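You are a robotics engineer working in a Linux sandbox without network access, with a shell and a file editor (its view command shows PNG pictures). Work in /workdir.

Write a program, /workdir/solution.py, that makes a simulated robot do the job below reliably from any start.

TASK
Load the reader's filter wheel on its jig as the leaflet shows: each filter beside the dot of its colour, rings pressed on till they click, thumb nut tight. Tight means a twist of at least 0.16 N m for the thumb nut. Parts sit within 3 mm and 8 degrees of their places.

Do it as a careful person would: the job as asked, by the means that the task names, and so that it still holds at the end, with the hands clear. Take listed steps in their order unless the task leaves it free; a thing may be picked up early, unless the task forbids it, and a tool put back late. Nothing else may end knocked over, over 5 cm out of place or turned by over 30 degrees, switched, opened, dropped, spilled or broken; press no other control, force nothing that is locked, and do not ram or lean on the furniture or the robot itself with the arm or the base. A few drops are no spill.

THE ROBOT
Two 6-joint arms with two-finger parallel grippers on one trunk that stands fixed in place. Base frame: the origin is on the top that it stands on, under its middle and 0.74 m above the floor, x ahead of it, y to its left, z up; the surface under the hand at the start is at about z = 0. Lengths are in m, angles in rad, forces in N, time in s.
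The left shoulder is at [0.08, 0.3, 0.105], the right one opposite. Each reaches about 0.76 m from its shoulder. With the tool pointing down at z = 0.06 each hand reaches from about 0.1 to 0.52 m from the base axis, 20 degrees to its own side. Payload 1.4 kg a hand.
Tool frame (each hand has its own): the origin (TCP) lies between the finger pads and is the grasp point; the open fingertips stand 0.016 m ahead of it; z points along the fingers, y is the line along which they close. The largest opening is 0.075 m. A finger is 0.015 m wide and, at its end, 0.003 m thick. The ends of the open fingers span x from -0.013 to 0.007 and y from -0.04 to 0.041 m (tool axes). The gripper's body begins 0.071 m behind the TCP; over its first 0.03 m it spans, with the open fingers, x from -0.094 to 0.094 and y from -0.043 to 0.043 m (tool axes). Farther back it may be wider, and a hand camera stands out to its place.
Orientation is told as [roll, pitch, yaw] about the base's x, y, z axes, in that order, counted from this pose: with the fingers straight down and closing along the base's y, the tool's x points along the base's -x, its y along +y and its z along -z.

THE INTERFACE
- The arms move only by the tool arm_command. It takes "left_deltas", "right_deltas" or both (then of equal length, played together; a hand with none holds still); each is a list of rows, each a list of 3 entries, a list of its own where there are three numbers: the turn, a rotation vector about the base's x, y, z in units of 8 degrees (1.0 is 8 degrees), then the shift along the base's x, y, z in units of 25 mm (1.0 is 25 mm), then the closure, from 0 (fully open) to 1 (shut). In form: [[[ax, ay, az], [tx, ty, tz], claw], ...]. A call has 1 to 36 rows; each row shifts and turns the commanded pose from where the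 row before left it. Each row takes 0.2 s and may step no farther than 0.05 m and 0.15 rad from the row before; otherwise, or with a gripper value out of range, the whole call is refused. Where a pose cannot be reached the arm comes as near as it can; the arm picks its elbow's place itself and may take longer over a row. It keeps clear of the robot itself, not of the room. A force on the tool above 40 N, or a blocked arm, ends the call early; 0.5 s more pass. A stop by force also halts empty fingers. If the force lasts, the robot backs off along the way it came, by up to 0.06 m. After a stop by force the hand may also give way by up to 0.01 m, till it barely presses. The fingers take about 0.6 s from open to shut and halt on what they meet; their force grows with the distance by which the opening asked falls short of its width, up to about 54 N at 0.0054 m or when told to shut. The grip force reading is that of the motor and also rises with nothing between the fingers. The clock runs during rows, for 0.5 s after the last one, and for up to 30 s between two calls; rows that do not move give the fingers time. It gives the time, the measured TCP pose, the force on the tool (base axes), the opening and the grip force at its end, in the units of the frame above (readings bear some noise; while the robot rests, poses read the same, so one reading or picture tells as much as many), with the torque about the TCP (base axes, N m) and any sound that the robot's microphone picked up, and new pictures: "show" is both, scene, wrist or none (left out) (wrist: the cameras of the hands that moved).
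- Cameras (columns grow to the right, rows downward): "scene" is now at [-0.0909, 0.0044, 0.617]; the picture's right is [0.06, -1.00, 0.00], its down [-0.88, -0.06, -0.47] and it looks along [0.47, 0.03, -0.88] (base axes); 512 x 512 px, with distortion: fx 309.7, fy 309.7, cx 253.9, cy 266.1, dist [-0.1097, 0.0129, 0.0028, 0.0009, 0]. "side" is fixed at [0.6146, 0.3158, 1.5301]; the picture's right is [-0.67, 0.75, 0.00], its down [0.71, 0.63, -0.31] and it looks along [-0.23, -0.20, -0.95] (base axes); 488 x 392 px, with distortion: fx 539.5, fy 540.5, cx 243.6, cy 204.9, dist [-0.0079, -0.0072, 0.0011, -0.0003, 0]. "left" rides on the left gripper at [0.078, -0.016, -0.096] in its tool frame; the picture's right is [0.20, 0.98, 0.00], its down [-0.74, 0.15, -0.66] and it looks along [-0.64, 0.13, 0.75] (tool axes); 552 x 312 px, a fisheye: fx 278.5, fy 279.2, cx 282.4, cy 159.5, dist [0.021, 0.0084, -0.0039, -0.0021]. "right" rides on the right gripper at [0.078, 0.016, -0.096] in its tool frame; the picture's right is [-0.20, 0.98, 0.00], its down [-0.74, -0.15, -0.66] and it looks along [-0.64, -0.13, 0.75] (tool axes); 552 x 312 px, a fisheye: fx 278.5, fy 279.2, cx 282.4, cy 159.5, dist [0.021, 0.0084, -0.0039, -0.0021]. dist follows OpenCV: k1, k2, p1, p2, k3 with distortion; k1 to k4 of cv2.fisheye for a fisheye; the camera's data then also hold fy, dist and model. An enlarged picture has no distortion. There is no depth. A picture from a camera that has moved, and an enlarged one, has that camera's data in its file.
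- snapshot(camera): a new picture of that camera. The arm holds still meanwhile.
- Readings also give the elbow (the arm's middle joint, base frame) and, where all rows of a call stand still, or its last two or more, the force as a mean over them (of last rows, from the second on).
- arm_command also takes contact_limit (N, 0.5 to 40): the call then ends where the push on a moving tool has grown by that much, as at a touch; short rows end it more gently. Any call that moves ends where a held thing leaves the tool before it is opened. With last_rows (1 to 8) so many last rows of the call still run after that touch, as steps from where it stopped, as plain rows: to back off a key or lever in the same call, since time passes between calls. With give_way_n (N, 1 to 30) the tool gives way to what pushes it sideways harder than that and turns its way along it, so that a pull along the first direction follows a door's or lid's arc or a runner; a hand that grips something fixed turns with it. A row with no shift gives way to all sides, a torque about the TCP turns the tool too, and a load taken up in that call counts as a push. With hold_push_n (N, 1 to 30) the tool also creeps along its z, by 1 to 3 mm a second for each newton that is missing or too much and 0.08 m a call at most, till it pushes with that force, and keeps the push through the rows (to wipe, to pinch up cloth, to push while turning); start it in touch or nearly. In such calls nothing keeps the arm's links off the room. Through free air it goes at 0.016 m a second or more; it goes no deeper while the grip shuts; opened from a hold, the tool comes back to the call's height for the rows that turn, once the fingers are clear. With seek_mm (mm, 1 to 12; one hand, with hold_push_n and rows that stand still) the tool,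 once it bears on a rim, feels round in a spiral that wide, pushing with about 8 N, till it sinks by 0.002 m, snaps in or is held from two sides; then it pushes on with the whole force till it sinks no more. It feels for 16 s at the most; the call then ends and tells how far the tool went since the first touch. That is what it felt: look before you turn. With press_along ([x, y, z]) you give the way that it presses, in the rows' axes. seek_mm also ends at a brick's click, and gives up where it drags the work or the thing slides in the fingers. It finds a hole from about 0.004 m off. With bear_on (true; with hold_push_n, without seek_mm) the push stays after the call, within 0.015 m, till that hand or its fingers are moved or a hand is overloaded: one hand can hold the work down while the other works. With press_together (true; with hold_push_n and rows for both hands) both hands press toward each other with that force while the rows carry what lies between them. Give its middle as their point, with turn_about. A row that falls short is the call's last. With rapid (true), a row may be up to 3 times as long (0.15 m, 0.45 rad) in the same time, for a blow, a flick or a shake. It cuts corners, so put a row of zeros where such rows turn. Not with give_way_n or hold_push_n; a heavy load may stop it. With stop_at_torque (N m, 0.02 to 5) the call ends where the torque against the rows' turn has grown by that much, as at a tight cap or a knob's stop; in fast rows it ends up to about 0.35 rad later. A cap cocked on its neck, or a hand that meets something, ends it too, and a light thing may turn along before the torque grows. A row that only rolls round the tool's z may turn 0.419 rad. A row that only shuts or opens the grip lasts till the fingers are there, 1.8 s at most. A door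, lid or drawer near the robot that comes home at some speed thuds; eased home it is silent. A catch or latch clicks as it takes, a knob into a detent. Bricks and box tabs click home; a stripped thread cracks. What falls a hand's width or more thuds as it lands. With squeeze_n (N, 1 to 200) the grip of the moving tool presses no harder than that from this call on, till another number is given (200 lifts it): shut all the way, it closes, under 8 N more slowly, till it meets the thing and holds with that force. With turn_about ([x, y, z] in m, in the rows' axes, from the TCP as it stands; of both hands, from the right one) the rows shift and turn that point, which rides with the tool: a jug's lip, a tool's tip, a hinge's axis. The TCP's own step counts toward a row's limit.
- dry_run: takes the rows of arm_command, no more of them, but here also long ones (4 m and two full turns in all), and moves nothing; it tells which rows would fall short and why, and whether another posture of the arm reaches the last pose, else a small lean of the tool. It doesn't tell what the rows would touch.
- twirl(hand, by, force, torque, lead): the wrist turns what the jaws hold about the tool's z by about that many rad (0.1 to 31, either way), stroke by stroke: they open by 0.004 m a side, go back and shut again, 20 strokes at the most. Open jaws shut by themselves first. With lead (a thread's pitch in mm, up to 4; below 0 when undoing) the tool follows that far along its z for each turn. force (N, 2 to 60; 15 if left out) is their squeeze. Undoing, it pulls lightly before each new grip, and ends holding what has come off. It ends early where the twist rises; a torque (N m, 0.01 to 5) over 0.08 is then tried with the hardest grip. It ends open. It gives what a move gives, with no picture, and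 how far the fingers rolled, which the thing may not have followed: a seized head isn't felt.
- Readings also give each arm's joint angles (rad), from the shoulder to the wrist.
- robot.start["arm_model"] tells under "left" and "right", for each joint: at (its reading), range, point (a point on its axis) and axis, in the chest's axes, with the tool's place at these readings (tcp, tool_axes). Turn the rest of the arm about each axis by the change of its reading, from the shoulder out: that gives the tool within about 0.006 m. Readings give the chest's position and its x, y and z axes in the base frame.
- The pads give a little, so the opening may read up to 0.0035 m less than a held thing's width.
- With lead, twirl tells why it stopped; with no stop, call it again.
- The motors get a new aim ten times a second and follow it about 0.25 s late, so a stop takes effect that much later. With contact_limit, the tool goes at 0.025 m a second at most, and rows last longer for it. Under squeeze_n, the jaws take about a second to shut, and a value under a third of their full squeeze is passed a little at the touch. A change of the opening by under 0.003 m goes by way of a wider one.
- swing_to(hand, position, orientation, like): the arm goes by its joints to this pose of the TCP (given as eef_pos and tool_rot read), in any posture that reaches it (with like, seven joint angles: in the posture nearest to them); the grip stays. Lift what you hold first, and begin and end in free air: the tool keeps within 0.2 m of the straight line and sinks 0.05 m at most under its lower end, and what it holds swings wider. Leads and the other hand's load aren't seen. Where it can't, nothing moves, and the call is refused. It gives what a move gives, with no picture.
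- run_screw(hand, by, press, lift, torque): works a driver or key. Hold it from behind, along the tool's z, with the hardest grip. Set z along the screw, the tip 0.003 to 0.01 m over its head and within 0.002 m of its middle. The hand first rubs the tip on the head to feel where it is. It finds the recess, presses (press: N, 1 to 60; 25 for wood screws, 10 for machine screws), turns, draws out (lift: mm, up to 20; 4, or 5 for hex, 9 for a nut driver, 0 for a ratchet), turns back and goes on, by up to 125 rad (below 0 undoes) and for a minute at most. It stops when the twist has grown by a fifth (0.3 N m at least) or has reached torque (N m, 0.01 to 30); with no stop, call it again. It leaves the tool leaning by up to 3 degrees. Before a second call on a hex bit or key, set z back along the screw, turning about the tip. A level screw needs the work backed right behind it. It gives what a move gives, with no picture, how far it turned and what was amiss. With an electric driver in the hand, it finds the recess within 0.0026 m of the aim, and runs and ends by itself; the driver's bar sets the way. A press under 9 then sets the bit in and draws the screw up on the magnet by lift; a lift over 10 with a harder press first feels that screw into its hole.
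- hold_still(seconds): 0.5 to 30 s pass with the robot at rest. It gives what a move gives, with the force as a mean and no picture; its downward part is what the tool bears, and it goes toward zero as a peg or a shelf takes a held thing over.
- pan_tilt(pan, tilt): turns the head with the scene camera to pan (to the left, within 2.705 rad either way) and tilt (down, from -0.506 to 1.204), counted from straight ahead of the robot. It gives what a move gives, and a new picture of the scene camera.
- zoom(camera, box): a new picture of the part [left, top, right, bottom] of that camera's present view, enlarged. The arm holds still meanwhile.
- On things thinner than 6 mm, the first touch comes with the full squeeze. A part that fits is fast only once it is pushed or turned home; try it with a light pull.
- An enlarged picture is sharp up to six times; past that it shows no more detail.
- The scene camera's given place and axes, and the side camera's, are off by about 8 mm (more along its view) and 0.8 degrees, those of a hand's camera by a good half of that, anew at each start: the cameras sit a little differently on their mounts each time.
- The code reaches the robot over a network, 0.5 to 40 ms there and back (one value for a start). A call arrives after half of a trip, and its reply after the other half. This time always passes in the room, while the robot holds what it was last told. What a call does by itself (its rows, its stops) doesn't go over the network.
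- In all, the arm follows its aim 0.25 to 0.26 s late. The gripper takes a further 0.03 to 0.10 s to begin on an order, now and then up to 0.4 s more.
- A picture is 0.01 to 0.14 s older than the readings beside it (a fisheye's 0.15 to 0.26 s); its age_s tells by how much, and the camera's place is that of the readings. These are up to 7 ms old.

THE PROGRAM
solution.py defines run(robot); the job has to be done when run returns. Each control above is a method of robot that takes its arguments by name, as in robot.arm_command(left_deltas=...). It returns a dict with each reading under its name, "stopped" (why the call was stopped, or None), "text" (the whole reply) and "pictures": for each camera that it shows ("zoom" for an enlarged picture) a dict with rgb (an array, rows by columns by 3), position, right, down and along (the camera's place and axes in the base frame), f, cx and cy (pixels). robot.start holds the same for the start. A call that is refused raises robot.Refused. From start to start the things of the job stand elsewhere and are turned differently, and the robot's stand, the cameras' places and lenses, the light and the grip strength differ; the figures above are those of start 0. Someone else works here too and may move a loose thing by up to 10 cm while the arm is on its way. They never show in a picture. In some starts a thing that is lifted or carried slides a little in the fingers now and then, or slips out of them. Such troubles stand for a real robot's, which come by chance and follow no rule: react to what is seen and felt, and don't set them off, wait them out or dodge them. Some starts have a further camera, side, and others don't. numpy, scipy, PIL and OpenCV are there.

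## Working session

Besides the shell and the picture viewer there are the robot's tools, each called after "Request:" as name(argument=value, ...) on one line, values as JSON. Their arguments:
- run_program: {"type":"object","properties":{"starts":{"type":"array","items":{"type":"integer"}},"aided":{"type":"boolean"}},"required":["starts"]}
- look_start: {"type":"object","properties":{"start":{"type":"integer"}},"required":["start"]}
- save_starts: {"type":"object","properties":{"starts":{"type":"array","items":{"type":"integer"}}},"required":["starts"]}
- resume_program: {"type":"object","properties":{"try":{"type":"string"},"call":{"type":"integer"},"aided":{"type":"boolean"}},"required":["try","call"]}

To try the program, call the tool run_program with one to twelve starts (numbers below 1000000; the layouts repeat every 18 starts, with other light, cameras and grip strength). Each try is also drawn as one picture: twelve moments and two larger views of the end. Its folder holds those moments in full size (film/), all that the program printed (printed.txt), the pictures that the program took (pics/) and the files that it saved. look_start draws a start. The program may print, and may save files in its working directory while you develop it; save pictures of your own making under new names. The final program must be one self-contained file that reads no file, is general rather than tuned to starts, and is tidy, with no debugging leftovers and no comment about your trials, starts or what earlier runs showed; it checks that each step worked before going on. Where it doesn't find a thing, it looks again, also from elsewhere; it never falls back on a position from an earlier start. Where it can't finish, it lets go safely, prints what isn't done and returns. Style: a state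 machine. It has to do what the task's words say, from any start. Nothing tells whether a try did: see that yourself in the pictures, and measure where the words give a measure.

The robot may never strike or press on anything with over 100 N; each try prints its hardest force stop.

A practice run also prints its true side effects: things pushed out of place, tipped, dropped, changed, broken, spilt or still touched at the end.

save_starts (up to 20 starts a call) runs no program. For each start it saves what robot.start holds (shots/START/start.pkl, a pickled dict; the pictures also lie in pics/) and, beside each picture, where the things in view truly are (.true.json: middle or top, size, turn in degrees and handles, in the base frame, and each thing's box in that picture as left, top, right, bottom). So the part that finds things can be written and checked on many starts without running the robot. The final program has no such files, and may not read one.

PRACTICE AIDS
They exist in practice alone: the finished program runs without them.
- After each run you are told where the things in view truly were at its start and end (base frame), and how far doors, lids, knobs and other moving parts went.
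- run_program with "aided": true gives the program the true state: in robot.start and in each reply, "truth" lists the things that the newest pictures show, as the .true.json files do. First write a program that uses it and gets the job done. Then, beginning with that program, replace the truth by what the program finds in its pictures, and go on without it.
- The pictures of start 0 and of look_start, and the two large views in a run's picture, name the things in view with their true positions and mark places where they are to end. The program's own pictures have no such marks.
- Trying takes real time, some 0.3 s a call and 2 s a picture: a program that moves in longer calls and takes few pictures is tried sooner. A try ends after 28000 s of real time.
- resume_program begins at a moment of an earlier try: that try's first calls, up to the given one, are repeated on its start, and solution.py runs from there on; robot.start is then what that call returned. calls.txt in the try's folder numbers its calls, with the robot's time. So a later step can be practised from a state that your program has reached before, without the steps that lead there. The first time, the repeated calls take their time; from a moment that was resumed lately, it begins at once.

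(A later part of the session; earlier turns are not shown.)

```bash
cd /workdir && cat src/e_arm.py
```

```text
# ---------------------------------------------------------------- the arms

class Chain:
    """An arm's kinematics, for many postures at once."""

    # How far the joints keep from their ends. A nearly straight arm or a fully bent wrist doesn't follow well.
    LOW_MARGIN = np.array([3, 3, 24, 3, 3, 3]) * DEG
    HIGH_MARGIN = np.array([3, 3, 3, 9, 3, 3]) * DEG

    def __init__(self, model, chest):
        self.used = [index for index, (low, high) in enumerate(model["range"]) if high > low]
        self.rest = np.array(model["at"])[self.used]
        self.low, self.high = np.array(model["range"])[self.used].T + [self.LOW_MARGIN, -self.HIGH_MARGIN]
        self.points = np.array(model["point"])[self.used] + chest
        self.axes = np.array(model["axis"])[self.used]
        self.axes /= np.linalg.norm(self.axes, axis=1, keepdims=True)
        self.tool = pose(np.add(model["tcp"], chest), Rotation.from_matrix(np.transpose(model["tool_axes"])).as_matrix())
        self.foot = self.points[0] * (1, 1, 0)

    def forward(self, joints):
        """Tool poses (n x 4 x 4) and the tool's step (turn, shift) for each joint (n x 6 x 6)."""
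        frames, axes, points = np.tile(np.eye(4), (len(joints), 1, 1)), [], []
        for axis, point, angle in zip(self.axes, self.points, (joints - self.rest).T[..., None, None]):
            axes.append(frames[:, :3, :3] @ axis)
            points.append(frames[:, :3, :3] @ point + frames[:, :3, 3])
            link, cross = np.tile(np.eye(4), (len(joints), 1, 1)), skew(axis)
            link[:, :3, :3] += np.sin(angle) * cross + (1 - np.cos(angle)) * (cross @ cross)
            link[:, :3, 3] = point - link[:, :3, :3] @ point
            frames = frames @ link
        frames, axes, points = frames @ self.tool, np.stack(axes, 1), np.stack(points, 1)
        return frames, np.concatenate([axes, np.cross(axes, frames[:, None, :3, 3] - points)], 2).transpose(0, 2, 1)

    def self_room(self, joints, points):
        """For each posture, how near points on the tool come to the line from the foot by the shoulder to the elbow."""
        swept, swing = spread_over(self.forward(joints)[0], points), joints[:, :1] - self.rest[0]
        turn = Rotation.from_rotvec(swing * self.axes[0])
        upper = Rotation.from_rotvec((joints[:, 1:2] - self.rest[1]) * self.axes[1]).apply(self.points[2] - self.points[1])
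        shoulder = self.foot + turn.apply(self.points[1] - self.foot)
        gaps = []
        for way in (self.foot - shoulder, turn.apply(upper)):
            offsets, way = swept - shoulder[:, None], way[:, None]
            share = np.clip((offsets * way).sum(-1) / (way * way).sum(-1), 0, 1)
            gaps.append(np.linalg.norm(offsets - share[..., None] * way, axis=-1).min(axis=1))
        return np.minimum(*gaps)

    def azimuth(self, places):
        way = np.asarray(places) - self.foot
        return np.arctan2(way[..., 1], way[..., 0])

    def inverse(self, goals, turn_weight=0.2, beyond=0.0):
        """The joint angles that come nearest to the goals, and the misses in m; beyond widens their range."""
        joints = np.tile(self.rest, (len(goals), 1))
        joints[:, 0] = self.azimuth(goals[:, :3, 3]) * self.axes[0, 2]
        joints[:, 5] = wrap(np.arctan2(-goals[:, 0, 1], goals[:, 1, 1]) - self.azimuth(goals[:, :3, 3])) * self.axes[5, 2]
        low, high, weight = self.low - beyond, self.high + beyond, np.r_[[turn_weight] * 3, 1, 1, 1]
        for _ in range(18):
            joints = np.clip(joints, low, high)
            frames, effect = self.forward(joints)
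            turn = Rotation.from_matrix(goals[:, :3, :3] @ frames[:, :3, :3].transpose(0, 2, 1)).as_rotvec()
            miss, effect = np.c_[turn, goals[:, :3, 3] - frames[:, :3, 3]] * weight, effect * weight[:, None]
            step = self._descend(effect, miss)
            free = ~((joints <= low) & (step < 0) | (joints >= high) & (step > 0))
            step = self._descend(effect * free[:, None], miss)
            joints = joints + step * np.minimum(1, 0.5 / (np.abs(step).max(1, keepdims=True) + 1e-12))
        return np.clip(joints, low, high), np.linalg.norm(miss, axis=1)

    @staticmethod
    def _descend(effect, miss):
        across = effect.transpose(0, 2, 1)
        return np.linalg.solve(across @ effect + 1e-6 * np.eye(6), across @ miss[..., None])[..., 0]


class Arm:
    """One arm. Its poses are where the tool is believed to be, which is not where the motors read it."""

    # Joint offsets, the sag of the four joints that bear weight, and the lean and shift of the foot.
    MODEL_DOUBT = np.r_[[1.8 * DEG] * 6, [1.2 * DEG] * 4, [0.3 * DEG] * 2, [4 * MM] * 3]
    LOCAL_DOUBT = spread(0.3, 0.8)
    PLAY = 0.35 * DEG           # about how far the arm can swing on its foot with the motor at rest
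    CAMERA_PLACE = np.array([0.078, -0.016, -0.096])

    def __init__(self, robot, side, belief):
        self.robot, self.side, self.belief = robot, side, belief
        self.chain = Chain(robot.start["arm_model"][side], np.array(robot.start["chest position"]))
        self.block, self.local = belief.add(self.MODEL_DOUBT), belief.add(self.LOCAL_DOUBT)
        self.play = belief.add(np.array([self.PLAY / 2]))
        self.reading, self.closure, self.heard = None, 0.0, ""
        self.take(robot.start)
        self.command, self.samples = self.reading, 1
        self.lens = robot.start["pictures"][side]
        mount = pose(self.CAMERA_PLACE * (1, 1 if side == "left" else -1, 1),
                     self.reading[:3, :3].T @ camera_pose(self.lens)[:3, :3])
        self.camera = Body(belief, self, mount, spread(0.5, 4))

    def take(self, reply):
        """Takes over the readings of a reply."""
        reading = pose(reply[f"{self.side}_eef_pos"],
                       Rotation.from_euler("xyz", reply[f"{self.side}_tool_rot"]).as_matrix() @ TOOL_DOWN)
        if self.reading is not None:
            step = difference(reading, self.reading)
            way = norm(step[3:]) + 0.15 * norm(step[:3])
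            if way > 0.2 * MM:
                self.belief.fade(self.local, 0.96 * np.exp(-way / 0.25), self.LOCAL_DOUBT)
        self.reading, self.joints = reading, np.array(reply[f"{self.side}_joint angles"])[self.chain.used]
        self.opening, self.force = reply[f"{self.side}_opening"], np.array(reply[f"{self.side}_wrist_force"])
        self.basis = self._basis(self.joints[None])[0]
        self.heard += str(reply.get("heard", ""))
        return reply

    def _basis(self, joints):
        """How the model's errors move the tool in each posture: n x 6 x errors."""
        frames, effect = self.chain.forward(joints)
        lever = frames[:, :3, :3] @ (-0.044, 0, -0.13)
        load = -(effect[:, 5] + effect[:, 0] * lever[:, 1:2] - effect[:, 1] * lever[:, 0:1]) / 0.3
        foot = np.array([carried(frame[:3, 3] - self.chain.foot) for frame in frames])[:, :, [0, 1, 3, 4, 5]]
        return np.concatenate([effect, (effect * load[:, None])[:, :, 1:5], foot], axis=2)

    def pose(self):
        mean = self.belief.mean
        return nudged(self.reading, self.basis @ mean[self.block] + self.basis[:, :1] @ mean[self.play] + mean[self.local])

    def place(self):
        return self.pose()[:3, 3]

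    def effect(self, point):
        out, lever = np.zeros((6, len(self.belief.mean))), carried(point - self.place())
        out[:, self.block], out[:, self.play], out[:, self.local] = lever @ self.basis, lever @ self.basis[:, :1], lever
        return out

    def errors(self, joints):
        """The steps from what the motors read to where the tool is, in these postures."""
        return self._basis(joints) @ self.belief.mean[self.block] + self.belief.mean[self.local]

    def readings_for(self, goals, rounds=2):
        """What the motors have to read for the tool to be at the goals."""
        goals = readings = np.array(goals)
        for _ in range(rounds):
            error = self.errors(self.chain.inverse(readings, beyond=0.25)[0])
            readings = goals.copy()
            readings[:, :3, :3] = Rotation.from_rotvec(-error[:, :3]).as_matrix() @ goals[:, :3, :3]
            readings[:, :3, 3] -= error[:, 3:]
        return readings

    def rows(self, readings, stride):
        """Rows that lead on from the last command through the readings, stride at most at a time."""
        rows, last = [], self.command
        for reading in readings:
            step = difference(reading, last)
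            count = int(max(norm(step[3:]) / stride, norm(step[:3]) / min(0.14, 6 * stride))) + 1
            rows += [self.row(step / count)] * count
            last = reading
        return rows

    def row(self, step=np.zeros(6)):
        return [(step[:3] / (8 * DEG)).tolist(), (step[3:] / 0.025).tolist(), self.closure]

    def send(self, rows, **options):
        """Plays the rows and keeps track of the commanded pose; returns the last reply."""
        for first in range(0, len(rows), 36):
            batch = rows[first:first + 36]
            reply = self.take(self.robot.arm_command(**{f"{self.side}_deltas": batch}, show="none", **options))
            if reply["stopped"] or fell_short(reply) or "hold_push_n" in options:
                self.lose_track()
                return reply
            for turn, shift, _ in batch:
                self.command = nudged(self.command, np.r_[np.multiply(turn, 8 * DEG), np.multiply(shift, 0.025)])
        return reply

    def lose_track(self):
        """After a move that the robot steered by itself, the reading is the best guess of the command."""
        self.command, self.samples = self.reading, 1
        self.loosen()

    def loosen(self):
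        """The foot's joint may now be anywhere within its play."""
        self.belief.fade(self.play, 0, np.array([self.PLAY / 2]))
        self.belief.mean[self.play] = self.PLAY / 3

    def glide(self, readings, stride, snug=False):
        """Moves through free air. A snug move comes in always from the same side, which takes up the play."""
        end, swing = readings[-1], self.joints[0]
        if snug:
            about = pose(self.chain.foot) @ pose(rotation=rot(-2.2 * self.PLAY * self.chain.axes[0])) @ pose(-self.chain.foot)
            rows = self.rows([*readings[:-1], about @ end], stride) + [self.row()]
            rows += [self.row(difference(end, about @ end) / 3)] * 3
        else:
            rows = self.rows(readings, stride)
        reply = self.send(rows + [self.row()] * 2)
        if reply["stopped"] or fell_short(reply):
            return False
        self.samples = min(self.samples + 1, 3)
        self.command = nudged(self.command, difference(self.reading, self.command) / self.samples)
        if snug:
            self.belief.fade(self.play, 0, np.array([self.PLAY / 10]))
        elif abs(self.joints[0] - swing) > self.PLAY / 2:
            self.loosen()
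        return True

    def move(self, goal, stride=0.008, snug=False):
        """Moves the tool to the goal in a straight line through free air."""
        return self.glide(self.readings_for([goal]), stride, snug)

    def lower(self, depth, stride=0.003):
        """Goes straight down by depth, softly, whether or not something is in the way."""
        return self.send(self.rows([raised(self.command, -depth)], stride) + [self.row()] * 2)

    def set_opening(self, opening, **options):
        self.closure, self.heard = float(np.clip(1 - opening / 0.075, 0, 1)), ""
        self.loosen()
        return self.send([self.row()] * 2, **options)


def fell_short(reply):
    return any("out of reach" in key for key in reply)


def camera_pose(picture):
    axes = np.transpose([picture["right"], picture["down"], picture["along"]])
    return pose(picture["position"], Rotation.from_matrix(axes).as_matrix())


def lens_pixel(lens, point):
    """Where a point, given in the camera's frame, shows in its plain picture."""
    flat, depth = point[:2], max(point[2], 1e-3)
    k = lens.get("dist", np.zeros(5))
    if lens.get("model") == "fisheye":
        angle = np.arctan2(norm(flat), depth)
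        flat = flat / (norm(flat) + 1e-9) * angle * np.polyval([*k[::-1], 1], angle ** 2)
    else:
        flat = flat / depth * np.polyval([k[1], k[0], 1], min(norm(flat / depth) ** 2, 2))
    return lens["f"] * flat + (lens["cx"], lens["cy"])
```

```bash
cd /workdir && cat src/f_bench.py src/g_plan.py
```

```text
# ---------------------------------------------------------------- the bench: looking, and keeping clear

# How unsure a pose is at first, and how far it may change unnoticed, by where the thing is.
ON_TABLE = spread((0.1, 0.1, 20), (30, 30, 0.2))
PUSHED = spread((0.05, 0.05, 4), (6, 6, 0.1))
GRIPPED = spread((0.5, 1.0, 0.7), (1.0, 0.4, 0.7))
SLIPPED = spread((1, 4, 2), (2, 0.3, 2))
FIXED = spread(0.01, 0.01)
PICTURE_NOISE = np.diag(spread(0.1, 0.12) ** 2)
EDGE_ERROR = 0.12 * MM


class Head:
    """The head with the scene camera."""

    side = "scene"

    def __init__(self, robot, belief):
        self.robot, self.lens = robot, robot.start["pictures"]["scene"]
        self.camera = Body(belief, self, np.eye(4), spread(0.7, (5, 5, 7)))
        self.belief = belief

    def pose(self):
        return camera_pose(self.lens)

    def effect(self, point):
        return np.zeros((6, len(self.belief.mean)))

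    def face(self, point):
        """Turns to the point and returns the whole view."""
        way = point - self.pose()[:3, 3]
        tilt = np.clip(np.arctan2(-way[2], norm(way[:2])), 0, 1.2)
        lens = self.robot.pan_tilt(pan=float(np.arctan2(way[1], way[0])), tilt=float(tilt))["pictures"]["scene"]
        matrix = np.array([[lens["f"], 0, lens["cx"]], [0, lens["f"], lens["cy"]], [0, 0, 1]])
        self.lens = lens
        return View({**lens, "rgb": cv2.undistort(lens["rgb"], matrix, np.array(lens.get("dist", np.zeros(5))))}, self.camera)

    def sees(self, point):
        middle = np.array(self.lens["rgb"].shape[1::-1]) / 2
        return (np.abs(lens_pixel(self.lens, apply(inv(self.pose()), point)) - middle) < middle / 2).all()


class Clutter:
    """A map, in the jig's frame, of where something that isn't part of the job stands on the table."""

    CELL, REACH, HEIGHT = 4 * MM, 1.0, 0.135

    def __init__(self, jig, views, things, feet):
        ticks = np.arange(-self.REACH, self.REACH, self.CELL)
        cells = np.stack(np.meshgrid(ticks, ticks, [0.0], indexing="ij"), axis=-1)[:, :, 0]
        places, x, y = apply(jig.pose(), cells), cells[..., 0], cells[..., 1]
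        eye = views[0].pose[:3, 3]
        # The jig, its leaflet, the parts and the arms' flat feet are known by name.
        known = (np.abs(x) < 0.1) & (np.abs(y) < 0.11) | (x < -0.11) & (np.abs(y) < 0.24)
        beside = np.zeros(known.shape, bool)
        for foot in feet:
            known |= (np.abs(places - foot) < (0.1, 0.15, 1)).all(axis=-1)
        for thing in things:
            shadow = (thing.place() - eye) * (1, 1, 0) * thing.kind.height / eye[2] / 2
            gap = np.linalg.norm(places - thing.place() - shadow, axis=-1) - thing.kind.radius - norm(shadow)
            known, beside = known | (gap < 4 * MM), beside | (gap < (0.07 if thing is jig else 0.02))
        taken = ~known & ~self.bare(views, places, beside & ~known)
        solid = cv2.morphologyEx(taken.astype(np.uint8), cv2.MORPH_OPEN, np.ones((3, 3), np.uint8))
        outside, inside = (cv2.distanceTransform(mask, cv2.DIST_L2, 5) for mask in (1 - solid, solid))
        self.jig, self.distances = jig, (outside - inside) * self.CELL

    @staticmethod
    def bare(views, places, sample):
        """The places where some view shows the table, whose tint is the commonest among the sample."""
        shown, light = [], []
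        for view in views:
            view.pose = view.mount @ view.camera.local()
            pixels = view.pixels(places)
            shown.append(view.shows(pixels.reshape(-1, 2)).reshape(sample.shape))
            light.append(np.log(np.maximum(view.sample(pixels), 1)))
        shown, light = np.array(shown), np.array(light)
        tints = light[..., ::2] - light[..., 1:2]
        some = tints[shown & sample][::(shown & sample).sum() // 800 + 1]
        commonest = some[(np.linalg.norm(some - some[:, None], axis=-1) < 0.05).sum(axis=0).argmax()]
        alike = shown & (np.linalg.norm(tints - commonest, axis=-1) < 0.09)
        return (alike & (light[..., 1] > np.median(light[alike & sample, 1]) - 0.6)).any(axis=0)

    def gaps(self, points):
        local = apply(inv(self.jig.pose()), points)
        cell = np.clip(np.round((local[..., :2] + self.REACH) / self.CELL).astype(int), 0, len(self.distances) - 1)
        return to_block(self.distances[cell[..., 0], cell[..., 1]], local[..., 2] - self.HEIGHT)


def to_block(sideways, above):
    """The distance from a block that stands on the table, below zero inside it."""
    return np.where((sideways > 0) & (above > 0), np.hypot(sideways, above), np.maximum(sideways, above))


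class Bench:
    """All that is known of the table and what stands on it."""

    def __init__(self, robot):
        self.robot, self.belief = robot, Belief()
        self.head = Head(robot, self.belief)
        self.arms = [Arm(robot, side, self.belief) for side in ("left", "right")]
        self.things, self.jig, self.clutter = [], None, None

    def loose(self, kind=None, colour=""):
        """The parts of that kind and colour, or all parts, that are known to stand about."""
        return [thing for thing in self.things if thing.parent is None
                and (thing.kind in PARTS if kind is None else thing.kind is kind and thing.colour == colour)]

    def forget(self, thing):
        thing.attach(None, thing.pose(), ON_TABLE)
        self.things = [other for other in self.things if other is not thing]

    def view(self, owner, point, radius):
        """An enlarged picture of what lies within radius of point, by the head's or a hand's camera."""
        lens, local = owner.lens, apply(inv(owner.camera.pose()), point)
        size = np.array(lens["rgb"].shape[1::-1])
        half = np.clip(lens["f"] * np.arctan(radius / norm(local)), size[0] / 12, size[0] / 2.5)
        keep = np.minimum(half, size / 2)
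        middle = np.clip(lens_pixel(lens, local), keep, size - keep)
        box = np.r_[np.maximum(middle - half, 0), np.minimum(middle + half, size)].astype(int)
        return View(self.robot.zoom(camera=owner.side, box=box.tolist())["pictures"]["zoom"], owner.camera)

    def gaze(self, point, radius):
        """A view by the head's camera."""
        if not self.head.sees(point):
            self.head.face(point)
        return self.view(self.head, point, radius)

    def look(self, arm, point, radius):
        """A view by the arm's camera, with the arm's fingers marked in it."""
        view = self.view(arm, point, radius)
        for corners in finger_pieces(arm.opening):
            view.cover(apply(arm.pose(), corners))
        return view

    def match(self, body, shape, view, slack):
        """Looks for a body's shape in a view; slack is how far it may have moved."""
        view.pose, guess, axes = view.camera.pose(), body.pose(), turned(body.base())
        effect = body.effect(guess[:3, 3]) - view.camera.effect(guess[:3, 3])
        doubt = effect @ self.belief.cov @ effect.T + axes @ np.diag(slack ** 2) @ axes.T + PICTURE_NOISE
        hidden = self.screen(view, body)
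        first = Matcher(view, shape, guess, doubt, hidden).best()
        if first is None or first.share > 0.65:
            return first
        second = Matcher(view, shape, guess, doubt + np.diag(spread(0.6, 2) ** 2), hidden).best()
        return second if second is not None and second.share > first.share + 0.05 else first

    def screen(self, view, body):
        """A test for which points the things other than body hide from the view."""
        eye, place = view.pose[:3, 3], body.place()
        others = [(thing.kind.shape, inv(thing.pose())) for thing in self.things
                  if thing is not body and norm(thing.place() - place) < 0.22]

        def hidden(points):
            out = np.zeros(len(points), bool)
            for shape, frame in others:
                out |= shape.hides(apply(frame, points), apply(frame, eye), 0.6 * MM)
            return out
        return hidden

    def learn(self, body, view, match, slack, only_news=False):
        """Takes a match into the belief. One that surprises is put down to the body's having moved."""
        origin = body.place()
        effect = body.effect(origin) - view.camera.effect(origin)
        miss, noise = difference(match.pose, body.pose()) + match.rest, match.noise + PICTURE_NOISE
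        if isinstance(body, Thing):
            blur, ray = EDGE_ERROR / body.kind.radius, origin - view.pose[:3, 3]
            noise[:3, :3] += np.eye(3) * (2 * blur) ** 2
            noise[3:, 3:] += np.outer(ray, ray) * (blur / 2) ** 2
        if self.belief.surprise(effect, miss, noise) > 20:
            self.belief.widen(body.block, slack)
        elif only_news:
            return
        if self.belief.surprise(effect, miss, noise) > 20 and isinstance(view.camera.parent, Arm):
            self.belief.widen(view.camera.parent.local, 1.5 * Arm.LOCAL_DOUBT)
        self.belief.update(effect, miss, noise)

    def sight(self, thing, view, slack, only_news=False):
        """Finds a known thing in a view and learns from it; tells whether it is there."""
        match = self.match(thing, thing.kind.shape, view, slack)
        if match is None or match.share < thing.kind.least_share or match.count < 30:
            return False
        if thing.parent is None and thing.kind is not JIG and colour_name(view, thing.kind, match.pose) != thing.colour:
            return False
        if thing.kind.mark and turn_to_mark(view, thing.kind, match.pose):
            return False
        self.learn(thing, view, match, slack, only_news)
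        return True

    def calibrate(self, arm):
        """Finds how the arm's camera sits by where it shows the fingers."""
        fingers = Body(self.belief, arm, np.eye(4), FIXED)
        view = self.view(arm, apply(arm.pose(), (0, 0, 0.004)), 0.058)
        match = self.match(fingers, fingers_shape(arm.opening), view, FIXED)
        if match is None or match.share < 0.6:
            return False
        self.learn(fingers, view, match, FIXED)
        return True

    def vacant(self, place, radius):
        """Whether something of that radius could stand at place, going by what is known."""
        if self.jig is not None:
            x, y, _ = apply(inv(self.jig.pose()), place)
            if (abs(x) < 0.075 + radius / 2 and abs(y) < 0.085 + radius / 2) or (x < -0.15 and abs(y) < 0.24):
                return False
        return all(norm((thing.place() - place)[:2]) > thing.kind.radius + radius - 0.006
                   for thing in self.things if thing.parent is None and thing is not self.jig)

    def scan(self, view, middle, reach, kinds):
        """Adds the things of these kinds that a view shows on the table within reach of middle."""
        found = []
        for kind in kinds:
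            doubt = np.diag(spread((0.5, 0.5, 2), (3, 3, 2)) ** 2)
            for spot in spots(view, kind, middle, reach):
                frame = upright([*spot, 0])
                if not self.vacant(frame[:3, 3], kind.radius) or colour_name(view, kind, frame) is None:
                    continue
                if kind.mark:
                    frame = upright(frame[:3, 3], direction(view, kind, frame[:3, 3]))
                match = Matcher(view, kind.shape, frame, doubt).best()
                if match is not None and kind.mark:
                    turn = turn_to_mark(view, kind, match.pose)
                    match = None if turn is None else Matcher(view, kind.shape, frame @ upright((0, 0, 0), turn), doubt).best()
                if match is not None and match.share > 0.62 and match.count > 30:
                    found.append((match, kind, colour_name(view, kind, match.pose)))
        for match, kind, colour in sorted(found, key=lambda entry: -entry[0].share):
            place = match.pose[:3, 3] * (1, 1, 0)
            if colour is not None and self.vacant(place, kind.radius):
                self.things.append(Thing(self.belief, kind, colour, upright(place, yaw_of(match.pose)), ON_TABLE))
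                self.learn(self.things[-1], view, match, FIXED)

    def refresh(self, view, middle, reach):
        """Brings what is known of the loose parts within reach of middle up to date."""
        for thing in self.loose():
            if norm((thing.place() - middle)[:2]) < reach + thing.kind.radius and self.in_plain_sight(thing, view):
                if not self.sight(thing, view, PUSHED):
                    self.forget(thing)
        self.scan(view, middle, reach + 0.03, PARTS)

    def in_plain_sight(self, thing, view):
        points = ring_of_points(thing.pose(), thing.kind.radius, thing.kind.bulk[0][1])
        return (view.shows(view.pixels(points)) & ~self.screen(view, thing)(points)).mean() > 0.85

    def clearance(self, points, ignored=(), table=True):
        """The least distance to the table and the known things on it for each set of points (sets x points x 3)."""
        def to_cylinder(place, radius, height):
            return to_block(np.hypot(points[..., 0] - place[0], points[..., 1] - place[1]) - radius,
                            points[..., 2] - place[2] - height)

        gaps = [to_cylinder(np.zeros(3), 0.06, 0.7), points[..., 2] + (0 if table else 1)]
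        for arm in self.arms:
            sideways = (np.abs(points - arm.chain.foot)[..., :2] - (0.035, 0.1)).max(axis=-1)
            gaps += [to_block(sideways, points[..., 2] - 0.005)] + [to_cylinder(arm.chain.foot, 0.07, 0.3)] * (arm not in ignored)
        if self.jig is not None:
            x, y, z = np.moveaxis(apply(inv(self.jig.pose()), points), -1, 0)
            plate = to_block(np.maximum(np.abs(x) - 0.08, np.abs(y) - 0.09), z - 0.008)
            leaflet = np.maximum.reduce([0.87 * (x + 0.135 + 0.55 * z), np.abs(y) - 0.22, z - 0.27])
            gaps += [plate, leaflet]
        low, high = points.min(axis=(0, 1)) - 0.1, points.max(axis=(0, 1)) + 0.1
        gaps += [to_cylinder(thing.place(), *cylinder) for thing in self.things for cylinder in thing.kind.bulk
                 if thing not in ignored and (low < thing.place()).all() and (thing.place() < high).all()]
        return np.min([gap.min(axis=-1) for gap in gaps], axis=0)

    def elbow_room(self, points):
        """The same for all that isn't known by name; till that is mapped, it may be anywhere."""
        gaps = points[..., 2] - Clutter.HEIGHT if self.clutter is None else self.clutter.gaps(points)
        return gaps.min(axis=-1)
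# ---------------------------------------------------------------- choosing grips and ways

YAWS = np.arange(-180, 180, 10) * DEG
TILTS = np.r_[-32:-8:6, -8:37:4] * DEG
APPROACH = 0.028                # the hand comes straight down on a part from this height
OPEN_PLAY, RELEASE_PLAY = 0.013, 0.006


@dataclass(frozen=True)
class Fit:
    """How a kind of part goes on. The wheel's seat is on the jig, that of all others on the wheel."""

    seat: float                 # the height of its seat there
    hover: float                # how far above the seat it is clear of everything
    gate: float                 # how far above the seat it is about to meet what it fits
    view: float                 # the radius of the view that shows it and what it goes on


FITS = {WHEEL: Fit(0.0143, 0.057, 0.027, 0.12), FILTER: Fit(0.003, 0.03, 0.0115, 0.065), RING: Fit(0.008, 0.03, 0.016, 0.065),
        COVER: Fit(0.0256, 0.033, 0.027, 0.09), NUT: Fit(0.0426, 0.02, 0.01, 0.09)}


def grip_pose(kind, place, yaw, tilt):
    """Where the tool holds an upright part that stands at place."""
    rotation = tool_rotation(yaw, tilt)
    position = place - rotation @ (-0.001, 0, 0.012)
    lowest = min((rotation @ (x, 0, 0.016))[2] for x in (-0.007, 0.005))
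    position[2] = place[2] + kind.height - kind.bite - lowest
    return pose(position, rotation)


def hand_yaw(frame):
    return np.arctan2(-frame[..., 0, 1], frame[..., 1, 1])


@dataclass
class Plan:
    """One way to move a part: with which arm, and how the hand stands as it takes it and lets it go."""

    cost: float
    arm: Arm
    tilt: float
    pick_yaw: float
    put_yaw: float
    halt: np.ndarray = None     # where on the table it goes, if it has to be taken anew from there


class Planner:
    def __init__(self, bench):
        self.bench = bench
        self.failed = []            # (arm, tool pose) of the grips that didn't work out

    def costs(self, arm, frames, lift, opening, thing):
        """How awkward each tool pose is, with the way straight up from it; infinite if it won't do."""
        bench, chain, cost = self.bench, arm.chain, np.full(len(frames), np.inf)
        if norm(frames[0, :3, 3] - chain.foot) > 0.66:
            return cost
        joints, miss = chain.inverse(arm.readings_for([*frames, *(raised(frame, lift) for frame in frames)], 1))
        good = (miss.reshape(2, -1) < 0.3 * MM).all(axis=0)
        if not good.any():
            return cost
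        frames, joints, hand = frames[good], joints[np.tile(good, 2)], hand_points(opening, arm.side)
        to_ends = np.minimum(joints - chain.low, chain.high - joints).min(axis=1).reshape(2, -1).min(axis=0)
        to_self = chain.self_room(joints, hand[hand[:, 2] < -0.05]).reshape(2, -1).min(axis=0)
        points = spread_over(frames, hand)
        tips, rest = (bench.clearance(points[:, some], (arm, thing)) for some in (hand[:, 2] > 0.008, hand[:, 2] < 0.008))
        twist = np.abs(wrap(hand_yaw(frames) - chain.azimuth(frames[:, :3, 3])))
        cost[good] = (np.where((tips > 0.4 * MM) & (rest > 2.5 * MM) & (to_self > 0.034), 0, np.inf) + 0.25 * twist
                      + 3 * MM / np.clip(rest, MM, 12 * MM) + 25 * np.maximum(0.22 - to_ends, 0) ** 2
                      + (np.maximum(0.06 - to_self, 0) / 0.01) ** 2 + 60 * np.maximum(0.025 - bench.elbow_room(points), 0))
        for failed in (frame for other, frame in self.failed if other is arm):
            cost[good] += 1.5 * (np.linalg.norm((frames - failed)[:, :3] * (1, 1, 1, 8), axis=(1, 2)) < 0.3)
        return cost

    def grips(self, arm, thing, place, lift=APPROACH, play=OPEN_PLAY):
        """The cost of holding the thing at place, by yaw and tilt."""
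        frames = np.array([grip_pose(thing.kind, place, yaw, tilt) for yaw in YAWS for tilt in TILTS])
        return self.costs(arm, frames, lift, thing.kind.width + play, thing).reshape(len(YAWS), len(TILTS))

    def allows(self, arm, thing, grip):
        return self.costs(arm, grip[None], APPROACH, thing.kind.width + OPEN_PLAY, thing)[0] < np.inf

    def strokes(self, arm, nut, place):
        """The cost of beginning a clockwise stroke on the nut at place, and its length, by yaw and tilt."""
        costs = self.grips(arm, nut, place, 0.012)
        lengths = np.cumprod([np.roll(costs, count, axis=0) < 2 for count in range(15)], axis=0).sum(axis=0) - 1
        return np.where(lengths > 3, costs + 0.15 * (14 - lengths), np.inf), lengths * (YAWS[1] - YAWS[0])

    def fittings(self, arm, thing, seat):
        """The cost of holding the thing as it goes on its seat, by yaw and tilt."""
        if thing.kind is NUT:
            return self.strokes(arm, thing, seat[:3, 3])[0]
        return self.grips(arm, thing, seat[:3, 3], FITS[thing.kind].hover, RELEASE_PLAY)

    @staticmethod
    def pair(arm, picks, puts, turn):
        """The best plan from the two tables of costs; turn is by how much the part has to turn, if it matters."""
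        total = picks[:, None] + puts[None] + 1.2 * np.abs(TILTS)
        if turn is not None:
            total[np.abs(wrap(YAWS - YAWS[:, None] - turn)) > 5.01 * DEG] = np.inf
        pick, put, tilt = np.unravel_index(total.argmin(), total.shape)
        return Plan(total.min(), arm, TILTS[tilt], YAWS[pick], YAWS[put])

    def direct(self, thing, seat, picks, puts):
        """The best plan to take the thing to its seat with one grip, given each arm's tables of costs."""
        turn = wrap(yaw_of(seat) - yaw_of(thing.pose())) if thing.kind.mark else None
        return min((self.pair(arm, picks[arm], puts[arm], turn) for arm in picks), key=lambda plan: plan.cost)

    def free_places(self, thing, arms):
        """Places on the table with room for the thing and a hand, the handiest for the arms first."""
        bench = self.bench
        places = np.stack(np.meshgrid(np.arange(0.1, 0.6, 0.02), np.arange(-0.8, 0.8, 0.02), [0.0]), axis=-1).reshape(-1, 1, 3)
        room = np.minimum(bench.clearance(places, (thing,), table=False), bench.elbow_room(places) - 0.05) - thing.kind.radius
        places, room = places[room > 0.012, 0], room[room > 0.012]
        bother = 0.2 * np.linalg.norm(places - thing.place(), axis=1) - 3 * np.minimum(room, 0.04)
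        for arm in arms:
            bother += np.abs(np.linalg.norm(places - arm.chain.foot, axis=1) - 0.3) ** 2 * 5
        chosen = []
        for place in places[np.argsort(bother)[:150]]:
            if all(norm(place - other) > 0.05 for other in chosen):
                chosen.append(place)
        return chosen[:3]

    def indirect(self, thing, seat, picks, puts):
        """The first half of the best plan to take the thing to its seat by way of a halt on the table."""
        best = Plan(np.inf, None, 0, 0, 0)
        for first in (arm for arm in picks if np.isfinite(picks[arm]).any()):
            for second in (arm for arm in puts if np.isfinite(puts[arm]).any()):
                for place in self.free_places(thing, (first, second)):
                    there = {arm: self.grips(arm, thing, place) for arm in {first, second}}
                    for turn in YAWS if thing.kind.mark else [None]:
                        yaw = yaw_of(thing.pose()) + (turn or 0)
                        plan = self.pair(first, picks[first], there[first], turn)
                        plan.cost += self.pair(second, there[second], puts[second], None if turn is None else yaw_of(seat) - yaw).cost
                        plan.halt = upright(place, yaw)
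                        best = min(best, plan, key=lambda plan: plan.cost)
        return best

    def way(self, arm, goal, load=None):
        """Readings along a clear way through the air to the goal, or as near to it as the joints allow."""
        points = hand_points(max(arm.opening, 0.03), arm.side)
        if load is not None:
            points = np.vstack([points, ring_of_points(load.local(), load.kind.radius, 0)])
        here, best = arm.pose(), None
        for rise in (0, 0.025, 0.05, 0.08, 0.12, 0.17):
            top = min(here[2, 3], goal[2, 3]) + rise
            stops = [backed(frame, max(top - frame[2, 3], 0)) for frame in (here, goal)] + [goal]
            joints = np.vstack([arm.joints, arm.chain.inverse(arm.readings_for(stops), 0.02)[0]])
            joints = np.vstack([np.linspace(one, two, int(np.abs(two - one).max() / 0.07) + 2)[1:]
                                for one, two in zip(joints, joints[1:])])
            readings = arm.chain.forward(joints)[0]
            frames = np.array([here] + [nudged(reading, error) for reading, error in zip(readings, arm.errors(joints))])
            swept = spread_over(frames, points)
            gaps = np.minimum.reduce([self.bench.clearance(swept, (arm, load)), self.bench.elbow_room(swept),
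                                      2 * (arm.chain.self_room(np.vstack([arm.joints, joints]), points) - 0.04)])
            wanted = np.minimum(*(gaps[end] + 0.25 * np.linalg.norm((frames - frames[end])[:, :2, 3], axis=1) for end in (0, -1)))
            spare = (gaps - np.minimum(wanted, 0.031) + MM).min()
            if best is None or spare > best[0]:
                best = spare, readings
            if spare >= 0:
                break
        return best[1]
```

```bash
cd /workdir && cat src/h_job.py
```

```text
# ---------------------------------------------------------------- the job

LOOKOUT = 0.07                  # the hand first looks at a part from this height above its grip
ASIDE = 100 * DEG               # how far an idle arm swings out
MOST_ROUNDS = 10                # times that a part is fetched for one step
NUT_SQUEEZE, NUT_TWIST = 35, 0.35
MOST_STROKES = 45


class State(Enum):
    SURVEY = auto()
    CHOOSE = auto()
    SEARCH = auto()
    READ_DOTS = auto()
    APPROACH = auto()
    GRIP = auto()
    CARRY = auto()
    ALIGN = auto()
    INSERT = auto()
    PRESS = auto()
    START_NUT = auto()
    TURN_NUT = auto()
    RELEASE = auto()
    SET_DOWN = auto()
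    RECOVER = auto()
    FINISH = auto()
    END = auto()


@dataclass(eq=False)
class Step:
    kind: Kind
    pocket: int = None
    colour: str = ""
    done: bool = False

    @property
    def seat(self):
        """Where its part belongs, on the jig or the wheel."""
        offset = 0 if self.pocket is None else POCKET_RADIUS * heading(POCKET_ANGLES[self.pocket])
        return pose(offset + UP * FITS[self.kind].seat)

    @property
    def name(self):
        where = "" if self.pocket is None else f" at pocket {self.pocket + 1}"
        return f"{self.colour} {self.kind.name}{where}".strip()


class Job:
    """The state machine. Each state is the method of its name, which returns the next state."""

    def __init__(self, robot):
        self.robot, self.bench = robot, Bench(robot)
        self.planner = Planner(self.bench)
        self.steps = [Step(WHEEL), *(Step(kind, pocket) for kind in (FILTER, RING) for pocket in range(6)), Step(COVER), Step(NUT)]
        self.step = self.part = self.plan = self.wheel = None
        self.rounds = self.searches = self.misfits = self.strokes = 0

    def run(self, state=State.SURVEY):
        while state is not State.END:
            try:
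                state = getattr(self, state.name.lower())()
            except self.robot.Refused:
                state = State.END if state is State.FINISH else State.FINISH if state is State.RECOVER else State.RECOVER
        undone = [step.name for step in self.waiting]
        print("Not done: " + ", ".join(undone) if undone else "The filter wheel is loaded.")

    # ------------------------------------------------------------ what is at hand

    @property
    def waiting(self):
        return [step for step in self.steps if not step.done]

    @property
    def arm(self):
        return self.plan.arm

    @property
    def base(self):
        return self.wheel or self.bench.jig

    def seat(self, step=None):
        return self.base.pose() @ (step or self.step).seat

    def holding(self):
        return self.part is not None and self.part.parent is self.arm and self.arm.opening > self.part.kind.width - 0.007

    def all_found(self):
        """Whether every part that is still needed is known to stand somewhere."""
        names = {kind: [thing.colour for thing in self.bench.loose() if thing.kind is kind] for kind in PARTS}
        found = {kind: len(set(names[kind]) if kind is FILTER else names[kind]) for kind in PARTS}
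        return all(found[kind] >= sum(step.kind is kind for step in self.waiting) for kind in PARTS)

    def hand_for(self, frame):
        """Where the tool has to be for the part in it to stand at frame."""
        hand = frame @ inv(self.part.local())
        if self.part.kind.mark:
            return hand
        return frame @ upright((0, 0, 0), self.plan.put_yaw - hand_yaw(hand)) @ inv(self.part.local())

    def offset(self):
        """How far the part is from its seat."""
        return self.part.place() - self.seat()[:3, 3]

    # ------------------------------------------------------------ moving about and looking round

    def travel(self, arm, goal, snug=True):
        load = self.part if self.part is not None and self.part.parent is arm else None
        return arm.glide(self.planner.way(arm, goal, load), 0.035, snug)

    def park(self, arm, swing=ASIDE):
        """Takes the arm up and out of the way: to its own side, or straight ahead."""
        azimuth = swing * np.sign(arm.chain.foot[1])
        goal = pose(arm.chain.foot + (0.37 if swing else 0.3) * heading(azimuth) + 0.21 * UP, tool_rotation(azimuth, 30 * DEG))
        if norm(arm.place() - goal[:3, 3]) > 0.04:
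            self.travel(arm, goal, snug=False)

    def make_way(self, arm):
        for other in self.bench.arms:
            if other is not arm:
                self.park(other)

    def panorama(self):
        return [self.bench.head.face(np.array([0.25, y, 0])) for y in (-0.45, 0.45, 0)]

    def lookouts(self, places, radius):
        """Rounds of views of the places: the head's with the arms aside and ahead, then a hand's of each."""
        bench = self.bench
        for swing in (ASIDE, 0):
            for arm in bench.arms:
                self.park(arm, swing)
            yield ((bench.gaze(place, radius), place) for place in places)
        for place in places:
            arm = min(bench.arms, key=lambda arm: norm(place - arm.chain.foot))
            azimuth, distance = arm.chain.azimuth(place), norm((place - arm.chain.foot)[:2])
            reach = np.clip(distance - 0.12, 0.15, 0.36)
            self.make_way(arm)
            self.travel(arm, pose(arm.chain.foot + reach * heading(azimuth) + 0.17 * UP,
                                  tool_rotation(azimuth, np.interp(distance, (0.2, 0.55), (0, 28 * DEG)))), snug=False)
            yield [(bench.look(arm, place, radius), place)]

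    def find(self, kinds, middle, enough):
        """Scans the table round middle for these kinds till enough() holds; tells whether it does."""
        places = [middle * (1, 1, 0) + (x, y, 0) for y in (0, -0.28, 0.28) for x in (0.07, -0.18)]
        for views in self.lookouts(places, 0.2):
            for view, place in views:
                self.bench.scan(view, place, 0.2, kinds)
            if enough():
                return True
        return False

    # ------------------------------------------------------------ finding and choosing

    def survey(self):
        bench, eye = self.bench, self.bench.head.pose()
        ahead = np.array([0.36, 0.45 * eye[1, 2] / eye[0, 2], 0])
        views = self.panorama()
        for arm in bench.arms:
            bench.calibrate(arm)
            self.park(arm)
        views += self.panorama()
        if not self.find([JIG], ahead, lambda: bench.loose(JIG)):
            return State.FINISH
        bench.jig = bench.loose(JIG)[0]
        bench.sight(bench.jig, bench.gaze(bench.jig.place(), 0.13), PUSHED)
        self.find(PARTS, bench.jig.place(), self.all_found)
        bench.clutter = Clutter(bench.jig, views, bench.things, [arm.chain.foot for arm in bench.arms])
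        return State.CHOOSE

    def search(self):
        self.searches += 1
        for thing in self.bench.loose():
            self.bench.forget(thing)
        self.find(PARTS, self.bench.jig.place(), self.all_found)
        return State.CHOOSE

    def read_dots(self):
        """Gives each pocket the colour of its dot."""
        bench, wheel, names = self.bench, self.wheel, [None] * 6
        for [(view, _)] in self.lookouts([wheel.place()], 0.085):
            if bench.sight(wheel, view, FIXED):
                names = [dot_name(view, wheel.pose(), angle) or name for angle, name in zip(POCKET_ANGLES, names)]
            unseen = set(HUES) - set(names)
            if len(unseen) == names.count(None) <= 1:
                for step in self.steps:
                    if step.kind is FILTER:
                        step.colour = names[step.pocket] or unseen.pop()
                return State.CHOOSE
        return State.FINISH

    def choose(self):
        """Of the steps that are due, picks the one that is easiest to do, its part and the grip."""
        bench, planner = self.bench, self.planner
        self.rounds += 1
        if not self.waiting or self.rounds > MOST_ROUNDS:
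            return State.FINISH
        kind = self.waiting[0].kind
        if kind is FILTER and not self.waiting[0].colour:
            return State.READ_DOTS
        choices = [(step, thing) for step in self.waiting if step.kind is kind for thing in bench.loose(kind, step.colour)]
        picks, puts = {}, {}
        for step, thing in choices:
            if thing not in picks:
                picks[thing] = {arm: planner.grips(arm, thing, thing.place()) for arm in bench.arms}
            if step not in puts:
                puts[step] = {arm: planner.fittings(arm, thing, self.seat(step)) for arm in bench.arms}
        options = [(planner.direct(thing, self.seat(step), picks[thing], puts[step]), step, thing) for step, thing in choices]
        options.sort(key=lambda option: option[0].cost)
        if options and options[0][0].cost > 3:
            for step, thing in {thing: (step, thing) for _, step, thing in options[::-1]}.values():
                options.append((planner.indirect(thing, self.seat(step), picks[thing], puts[step]), step, thing))
            options.sort(key=lambda option: option[0].cost)
        if not options or options[0][0].cost == np.inf:
            return State.SEARCH if self.searches < 3 else State.FINISH
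        self.plan, self.step, self.part = options[0]
        self.misfits = 0
        return State.APPROACH

    # ------------------------------------------------------------ fetching a part

    def grip_place(self):
        return grip_pose(self.part.kind, self.part.place(), self.plan.pick_yaw, self.plan.tilt)

    def approach(self):
        """Goes above the part and sees that it is there and that the fingers have room round it."""
        bench, arm, part, plan = self.bench, self.arm, self.part, self.plan
        self.make_way(arm)
        arm.closure = 1 - (part.kind.width + OPEN_PLAY) / 0.075
        if part.kind is WHEEL and plan.halt is None:
            # The wheel hides most of the jig from the hand that holds it, so that hand looks at the jig first.
            self.travel(arm, raised(grip_pose(WHEEL, self.seat()[:3, 3], plan.put_yaw, plan.tilt), FITS[WHEEL].hover))
            bench.sight(bench.jig, bench.look(arm, self.seat()[:3, 3], 0.12), PUSHED)
        if not self.travel(arm, backed(self.grip_place(), LOOKOUT)):
            return State.RECOVER
        place = part.place()
        view = bench.look(arm, place, 0.12)
        if not bench.sight(part, view, PUSHED):
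            bench.forget(part)
        bench.refresh(view, place, 0.08)
        if part not in bench.things or not self.planner.allows(arm, part, self.grip_place()):
            return State.CHOOSE
        if not self.travel(arm, raised(self.grip_place(), APPROACH)):
            return State.RECOVER
        if not bench.sight(part, bench.look(arm, part.place() + 0.01 * UP, part.kind.radius + 0.015), PUSHED):
            return State.RECOVER
        return State.GRIP

    def grip(self):
        bench, arm, part = self.bench, self.arm, self.part
        goal, kind = self.grip_place(), part.kind
        for _ in range(3):
            if not arm.move(goal):
                return State.RECOVER
            miss = norm(arm.place() - goal[:3, 3])
            if not 2 * MM < miss < 5 * MM:
                break
        if miss > 3 * MM:
            return State.RECOVER
        arm.set_opening(0)
        if not -5 * MM < arm.opening - kind.width < 2 * MM:
            return State.RECOVER
        held = inv(arm.pose()) @ part.pose()
        held[1, 3] -= apply(held, UP * (kind.height - kind.bite / 2))[1]
        part.attach(arm, held, GRIPPED)
        arm.move(raised(arm.pose(), APPROACH))
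        if not self.holding():
            return State.RECOVER
        if not bench.sight(part, bench.look(arm, part.place() + 0.01 * UP, kind.radius + 0.01), SLIPPED):
            return State.SET_DOWN
        return State.CARRY if self.plan.halt is None else State.SET_DOWN

    def carry(self):
        goal = self.hand_for(raised(self.seat(), FITS[self.part.kind].hover))
        return State.ALIGN if self.travel(self.arm, goal) and self.holding() else State.RECOVER

    # ------------------------------------------------------------ fitting it

    def inspect(self):
        """Looks at the part in the hand and at what it goes on; tells whether both show."""
        bench, part = self.bench, self.part
        view = bench.look(self.arm, part.place() + 0.005 * UP, FITS[part.kind].view)
        return bench.sight(part, view, SLIPPED, only_news=True) & bench.sight(self.base, view, FIXED)

    def align(self):
        """Brings the part down to its gate, right above its seat."""
        fit, arm = FITS[self.part.kind], self.arm
        stops = [((0, 0, fit.gate), 0.6 * MM)]
        if self.part.kind is WHEEL and self.offset()[2] > fit.gate + 0.01:
            # The stud passes the flat side of the wheel's bore first.
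            stops[:0] = [((MM, 0, fit.hover), MM), ((MM, 0, fit.gate), 3 * MM)]
        seen = self.inspect()
        for aim, tolerance in stops:
            for _ in range(6):
                goal = self.seat() @ pose(aim)
                miss = self.part.place() - goal[:3, 3]
                if seen and norm(miss[:2]) < tolerance and abs(miss[2]) < 3 * MM:
                    break
                if not arm.move(self.hand_for(goal), snug=True) or not self.holding():
                    return State.RECOVER
                seen = self.inspect()
            if norm(miss[:2]) > 2 * tolerance:
                return State.SET_DOWN
        return State.START_NUT if self.part.kind is NUT else State.INSERT

    def insert(self):
        """Lowers the part bit by bit. Where it lags behind, it has met a rim, and the hand feels for the hole."""
        arm, felt = self.arm, False
        aim = self.offset()[2]
        while aim > MM:
            depth = aim + 0.5 * MM if aim < 0.013 else 0.009
            arm.lower(depth)
            aim -= depth
            if not self.holding():
                return State.RECOVER
            if self.offset()[2] - max(aim, 0) > 4 * MM:
                if felt:
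                    return self.misfit()
                arm.send([arm.row()] * 2, hold_push_n=8, seek_mm=3, press_along=[0, 0, -1])
                felt, aim = True, self.offset()[2]
        self.inspect()
        if self.offset()[2] > 4 * MM or norm(self.offset()[:2]) > 2.5 * MM:
            return self.misfit()
        return State.PRESS if self.part.kind is RING else State.RELEASE

    def misfit(self):
        """Lifts the part off again, to try anew from above or with another grip."""
        self.misfits += 1
        self.arm.move(raised(self.arm.pose(), max(FITS[self.part.kind].gate - self.offset()[2], 0)), 0.004)
        return State.RECOVER if not self.holding() else State.ALIGN if self.misfits < 3 else State.SET_DOWN

    def press(self):
        """Presses a ring till it clicks."""
        arm = self.arm
        for push in (8, 16, 24):
            if "snap" in arm.heard:
                break
            arm.send([arm.row()] * 8, hold_push_n=push, press_along=[0, 0, -1])
        return State.RELEASE if "snap" in arm.heard else self.misfit()

    def stroke(self, angle, pace=7 * DEG, **options):
        """Turns the hand clockwise about the stud; tells whether the twist stopped it."""
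        arm, axis = self.arm, pose(self.part.place())
        turns = np.linspace(0, -angle, int(angle / pace) + 2)
        readings = arm.readings_for([axis @ upright((0, 0, 0), turn) @ inv(axis) @ arm.pose() for turn in turns])
        rows = [arm.row(difference(after, before)) for before, after in zip(readings, readings[1:])]
        return "torque" in (arm.send(rows + [arm.row()] * 2, stop_at_torque=NUT_TWIST, **options)["stopped"] or "")

    def start_nut(self):
        """Sets the nut on the stud, gives it its first stroke, and tries it with a light pull."""
        arm, nut = self.arm, self.part
        lengths = self.planner.strokes(arm, nut, self.seat()[:3, 3])[1]
        length = lengths[np.abs(wrap(YAWS - self.plan.put_yaw)).argmin(), np.abs(TILTS - self.plan.tilt).argmin()]
        arm.lower(self.offset()[2] - 0.005)
        self.stroke(max(length, 40 * DEG), hold_push_n=3, press_along=[0, 0, -1])
        height = self.offset()[2]
        arm.lower(-0.007)
        if not self.holding():
            return State.RECOVER
        if self.offset()[2] - height > 4 * MM:
            self.misfits += 1
            return State.CARRY if self.misfits < 4 else State.SET_DOWN
        arm.lower(0.007)
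        self.let_go(pose(UP * (FITS[NUT].seat + height)))
        self.strokes = 0
        return State.TURN_NUT

    def turn_nut(self):
        """Takes the nut anew and turns it by a stroke. It is tight when it stands on its seat and bears the twist."""
        bench, arm, nut = self.bench, self.arm, self.part
        self.strokes += 1
        costs, lengths = self.planner.strokes(arm, nut, self.seat()[:3, 3])
        if self.strokes > MOST_STROKES or costs.min() == np.inf:
            return State.FINISH
        best = np.unravel_index((costs + 0.5 * np.abs(TILTS - self.plan.tilt)).argmin(), costs.shape)
        tilt, back = TILTS[best[1]], (YAWS[best[0]] - hand_yaw(arm.pose()) + 1) % (2 * np.pi) - 1
        yaws = hand_yaw(arm.pose()) + np.linspace(0, back, 12)
        tilts = np.linspace(self.plan.tilt, tilt, 12)
        arm.glide(arm.readings_for([grip_pose(NUT, nut.place(), *angles) for angles in zip(yaws, tilts)]), 0.035)
        self.plan.tilt = tilt
        bench.belief.widen(nut.block, spread(0, (0, 0, 0.5)))
        view = bench.look(arm, nut.place() + 0.005 * UP, FITS[NUT].view)
        bench.sight(self.base, view, FIXED)
        if not bench.sight(nut, view, SLIPPED):
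            self.rounds += 1
            return State.TURN_NUT if self.rounds % 3 else State.RECOVER
        if norm(arm.place() - grip_pose(NUT, nut.place(), yaws[-1], tilt)[:3, 3]) > 2 * MM:
            arm.move(grip_pose(NUT, nut.place(), yaws[-1], tilt))
        arm.set_opening(0, squeeze_n=NUT_SQUEEZE)
        self.step.done = self.stroke(lengths[best]) and self.offset()[2] < 2 * MM and self.bears_twist()
        arm.set_opening(NUT.width + OPEN_PLAY)
        return State.FINISH if self.step.done else State.TURN_NUT

    def bears_twist(self):
        """Turns on in small steps; tells whether the twist, read at rest, reaches what is wanted."""
        arm, axis = self.arm, pose(self.part.place())
        for _ in range(10):
            before, after = arm.readings_for([arm.pose(), axis @ upright((0, 0, 0), -2 * DEG) @ inv(axis) @ arm.pose()])
            if arm.send([arm.row(difference(after, before))] + [arm.row()] * 2)[f"{arm.side}_ft_torque"][2] > NUT_TWIST:
                return True
        return False

    def let_go(self, seat):
        self.arm.set_opening(self.part.kind.width + (OPEN_PLAY if self.part.kind is NUT else RELEASE_PLAY))
        self.part.attach(self.base, seat, spread((0.3, 0.3, 1), (0.3, 0.3, 0.5)))

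    def release(self):
        """Lets go, and sees that the part sits where it belongs."""
        bench, arm, part = self.bench, self.arm, self.part
        self.let_go(self.step.seat)
        for height in (0.03, 0.015, 0.015):
            self.travel(arm, raised(arm.pose(), height), snug=False)
            view = bench.look(arm, part.place() + 0.005 * UP, FITS[part.kind].view)
            bench.sight(self.base, view, FIXED)
            if bench.sight(part, view, PUSHED if part.kind is WHEEL else SLIPPED) and norm(self.offset()) < 2.5 * MM:
                self.step.done, self.rounds, self.searches = True, 0, 0
                self.wheel = self.wheel or part
                return State.CHOOSE
        return State.RECOVER

    # ------------------------------------------------------------ when it doesn't go straight

    def set_down(self):
        """Stands the part on the table, at its planned halt or any free place, to take it anew."""
        arm, part, plan = self.arm, self.part, self.plan
        if plan.halt is None:
            for place in self.planner.free_places(part, [arm]):
                costs = self.planner.grips(arm, part, place)[:, np.abs(TILTS - plan.tilt).argmin()]
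                if costs.min() < np.inf:
                    plan.put_yaw = YAWS[costs.argmin()]
                    plan.halt = upright(place, yaw_of(part.pose()) + plan.put_yaw - hand_yaw(arm.pose()))
                    break
            else:
                return State.FINISH
        if not self.travel(arm, self.hand_for(raised(plan.halt, APPROACH))) or not self.holding():
            return State.RECOVER
        self.bench.sight(part, self.bench.look(arm, part.place(), part.kind.radius + 0.02), SLIPPED, only_news=True)
        arm.move(self.hand_for(raised(plan.halt, 0.006)))
        arm.lower(part.place()[2] + 2 * MM)
        arm.set_opening(part.kind.width + OPEN_PLAY)
        part.attach(None, upright(part.place() * (1, 1, 0), yaw_of(part.pose())), PUSHED)
        self.travel(arm, raised(arm.pose(), APPROACH), snug=False)
        return State.CHOOSE

    def recover(self):
        """Backs off. A part that isn't in the hand as it should be is looked for anew."""
        if self.plan is None:
            return State.FINISH
        bench, arm, part = self.bench, self.arm, self.part
        self.rounds += 1
        if part.parent is None:
            self.planner.failed.append((arm, self.grip_place()))
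        if not self.holding() and not self.step.done:
            bench.forget(part)
            arm.set_opening(part.kind.width + OPEN_PLAY)
        self.travel(arm, backed(arm.pose(), 0.04), snug=False)
        if self.rounds > MOST_ROUNDS:
            return State.FINISH
        return State.SET_DOWN if self.holding() else State.SEARCH

    def finish(self):
        """Lets go of whatever is still held, on what lies below it, and takes both hands clear."""
        if self.plan is not None:
            arm = self.arm
            if self.holding():
                arm.send(arm.rows([raised(arm.command, -self.part.place()[2])], 0.004), contact_limit=12)
                self.part.attach(None, self.part.pose(), PUSHED)
            arm.set_opening(max(arm.opening, self.part.kind.width + OPEN_PLAY))
            self.travel(arm, raised(arm.pose(), 0.04), snug=False)
        for arm in self.bench.arms:
            self.park(arm)
        return State.END


def run(robot):
    Job(robot).run()
```

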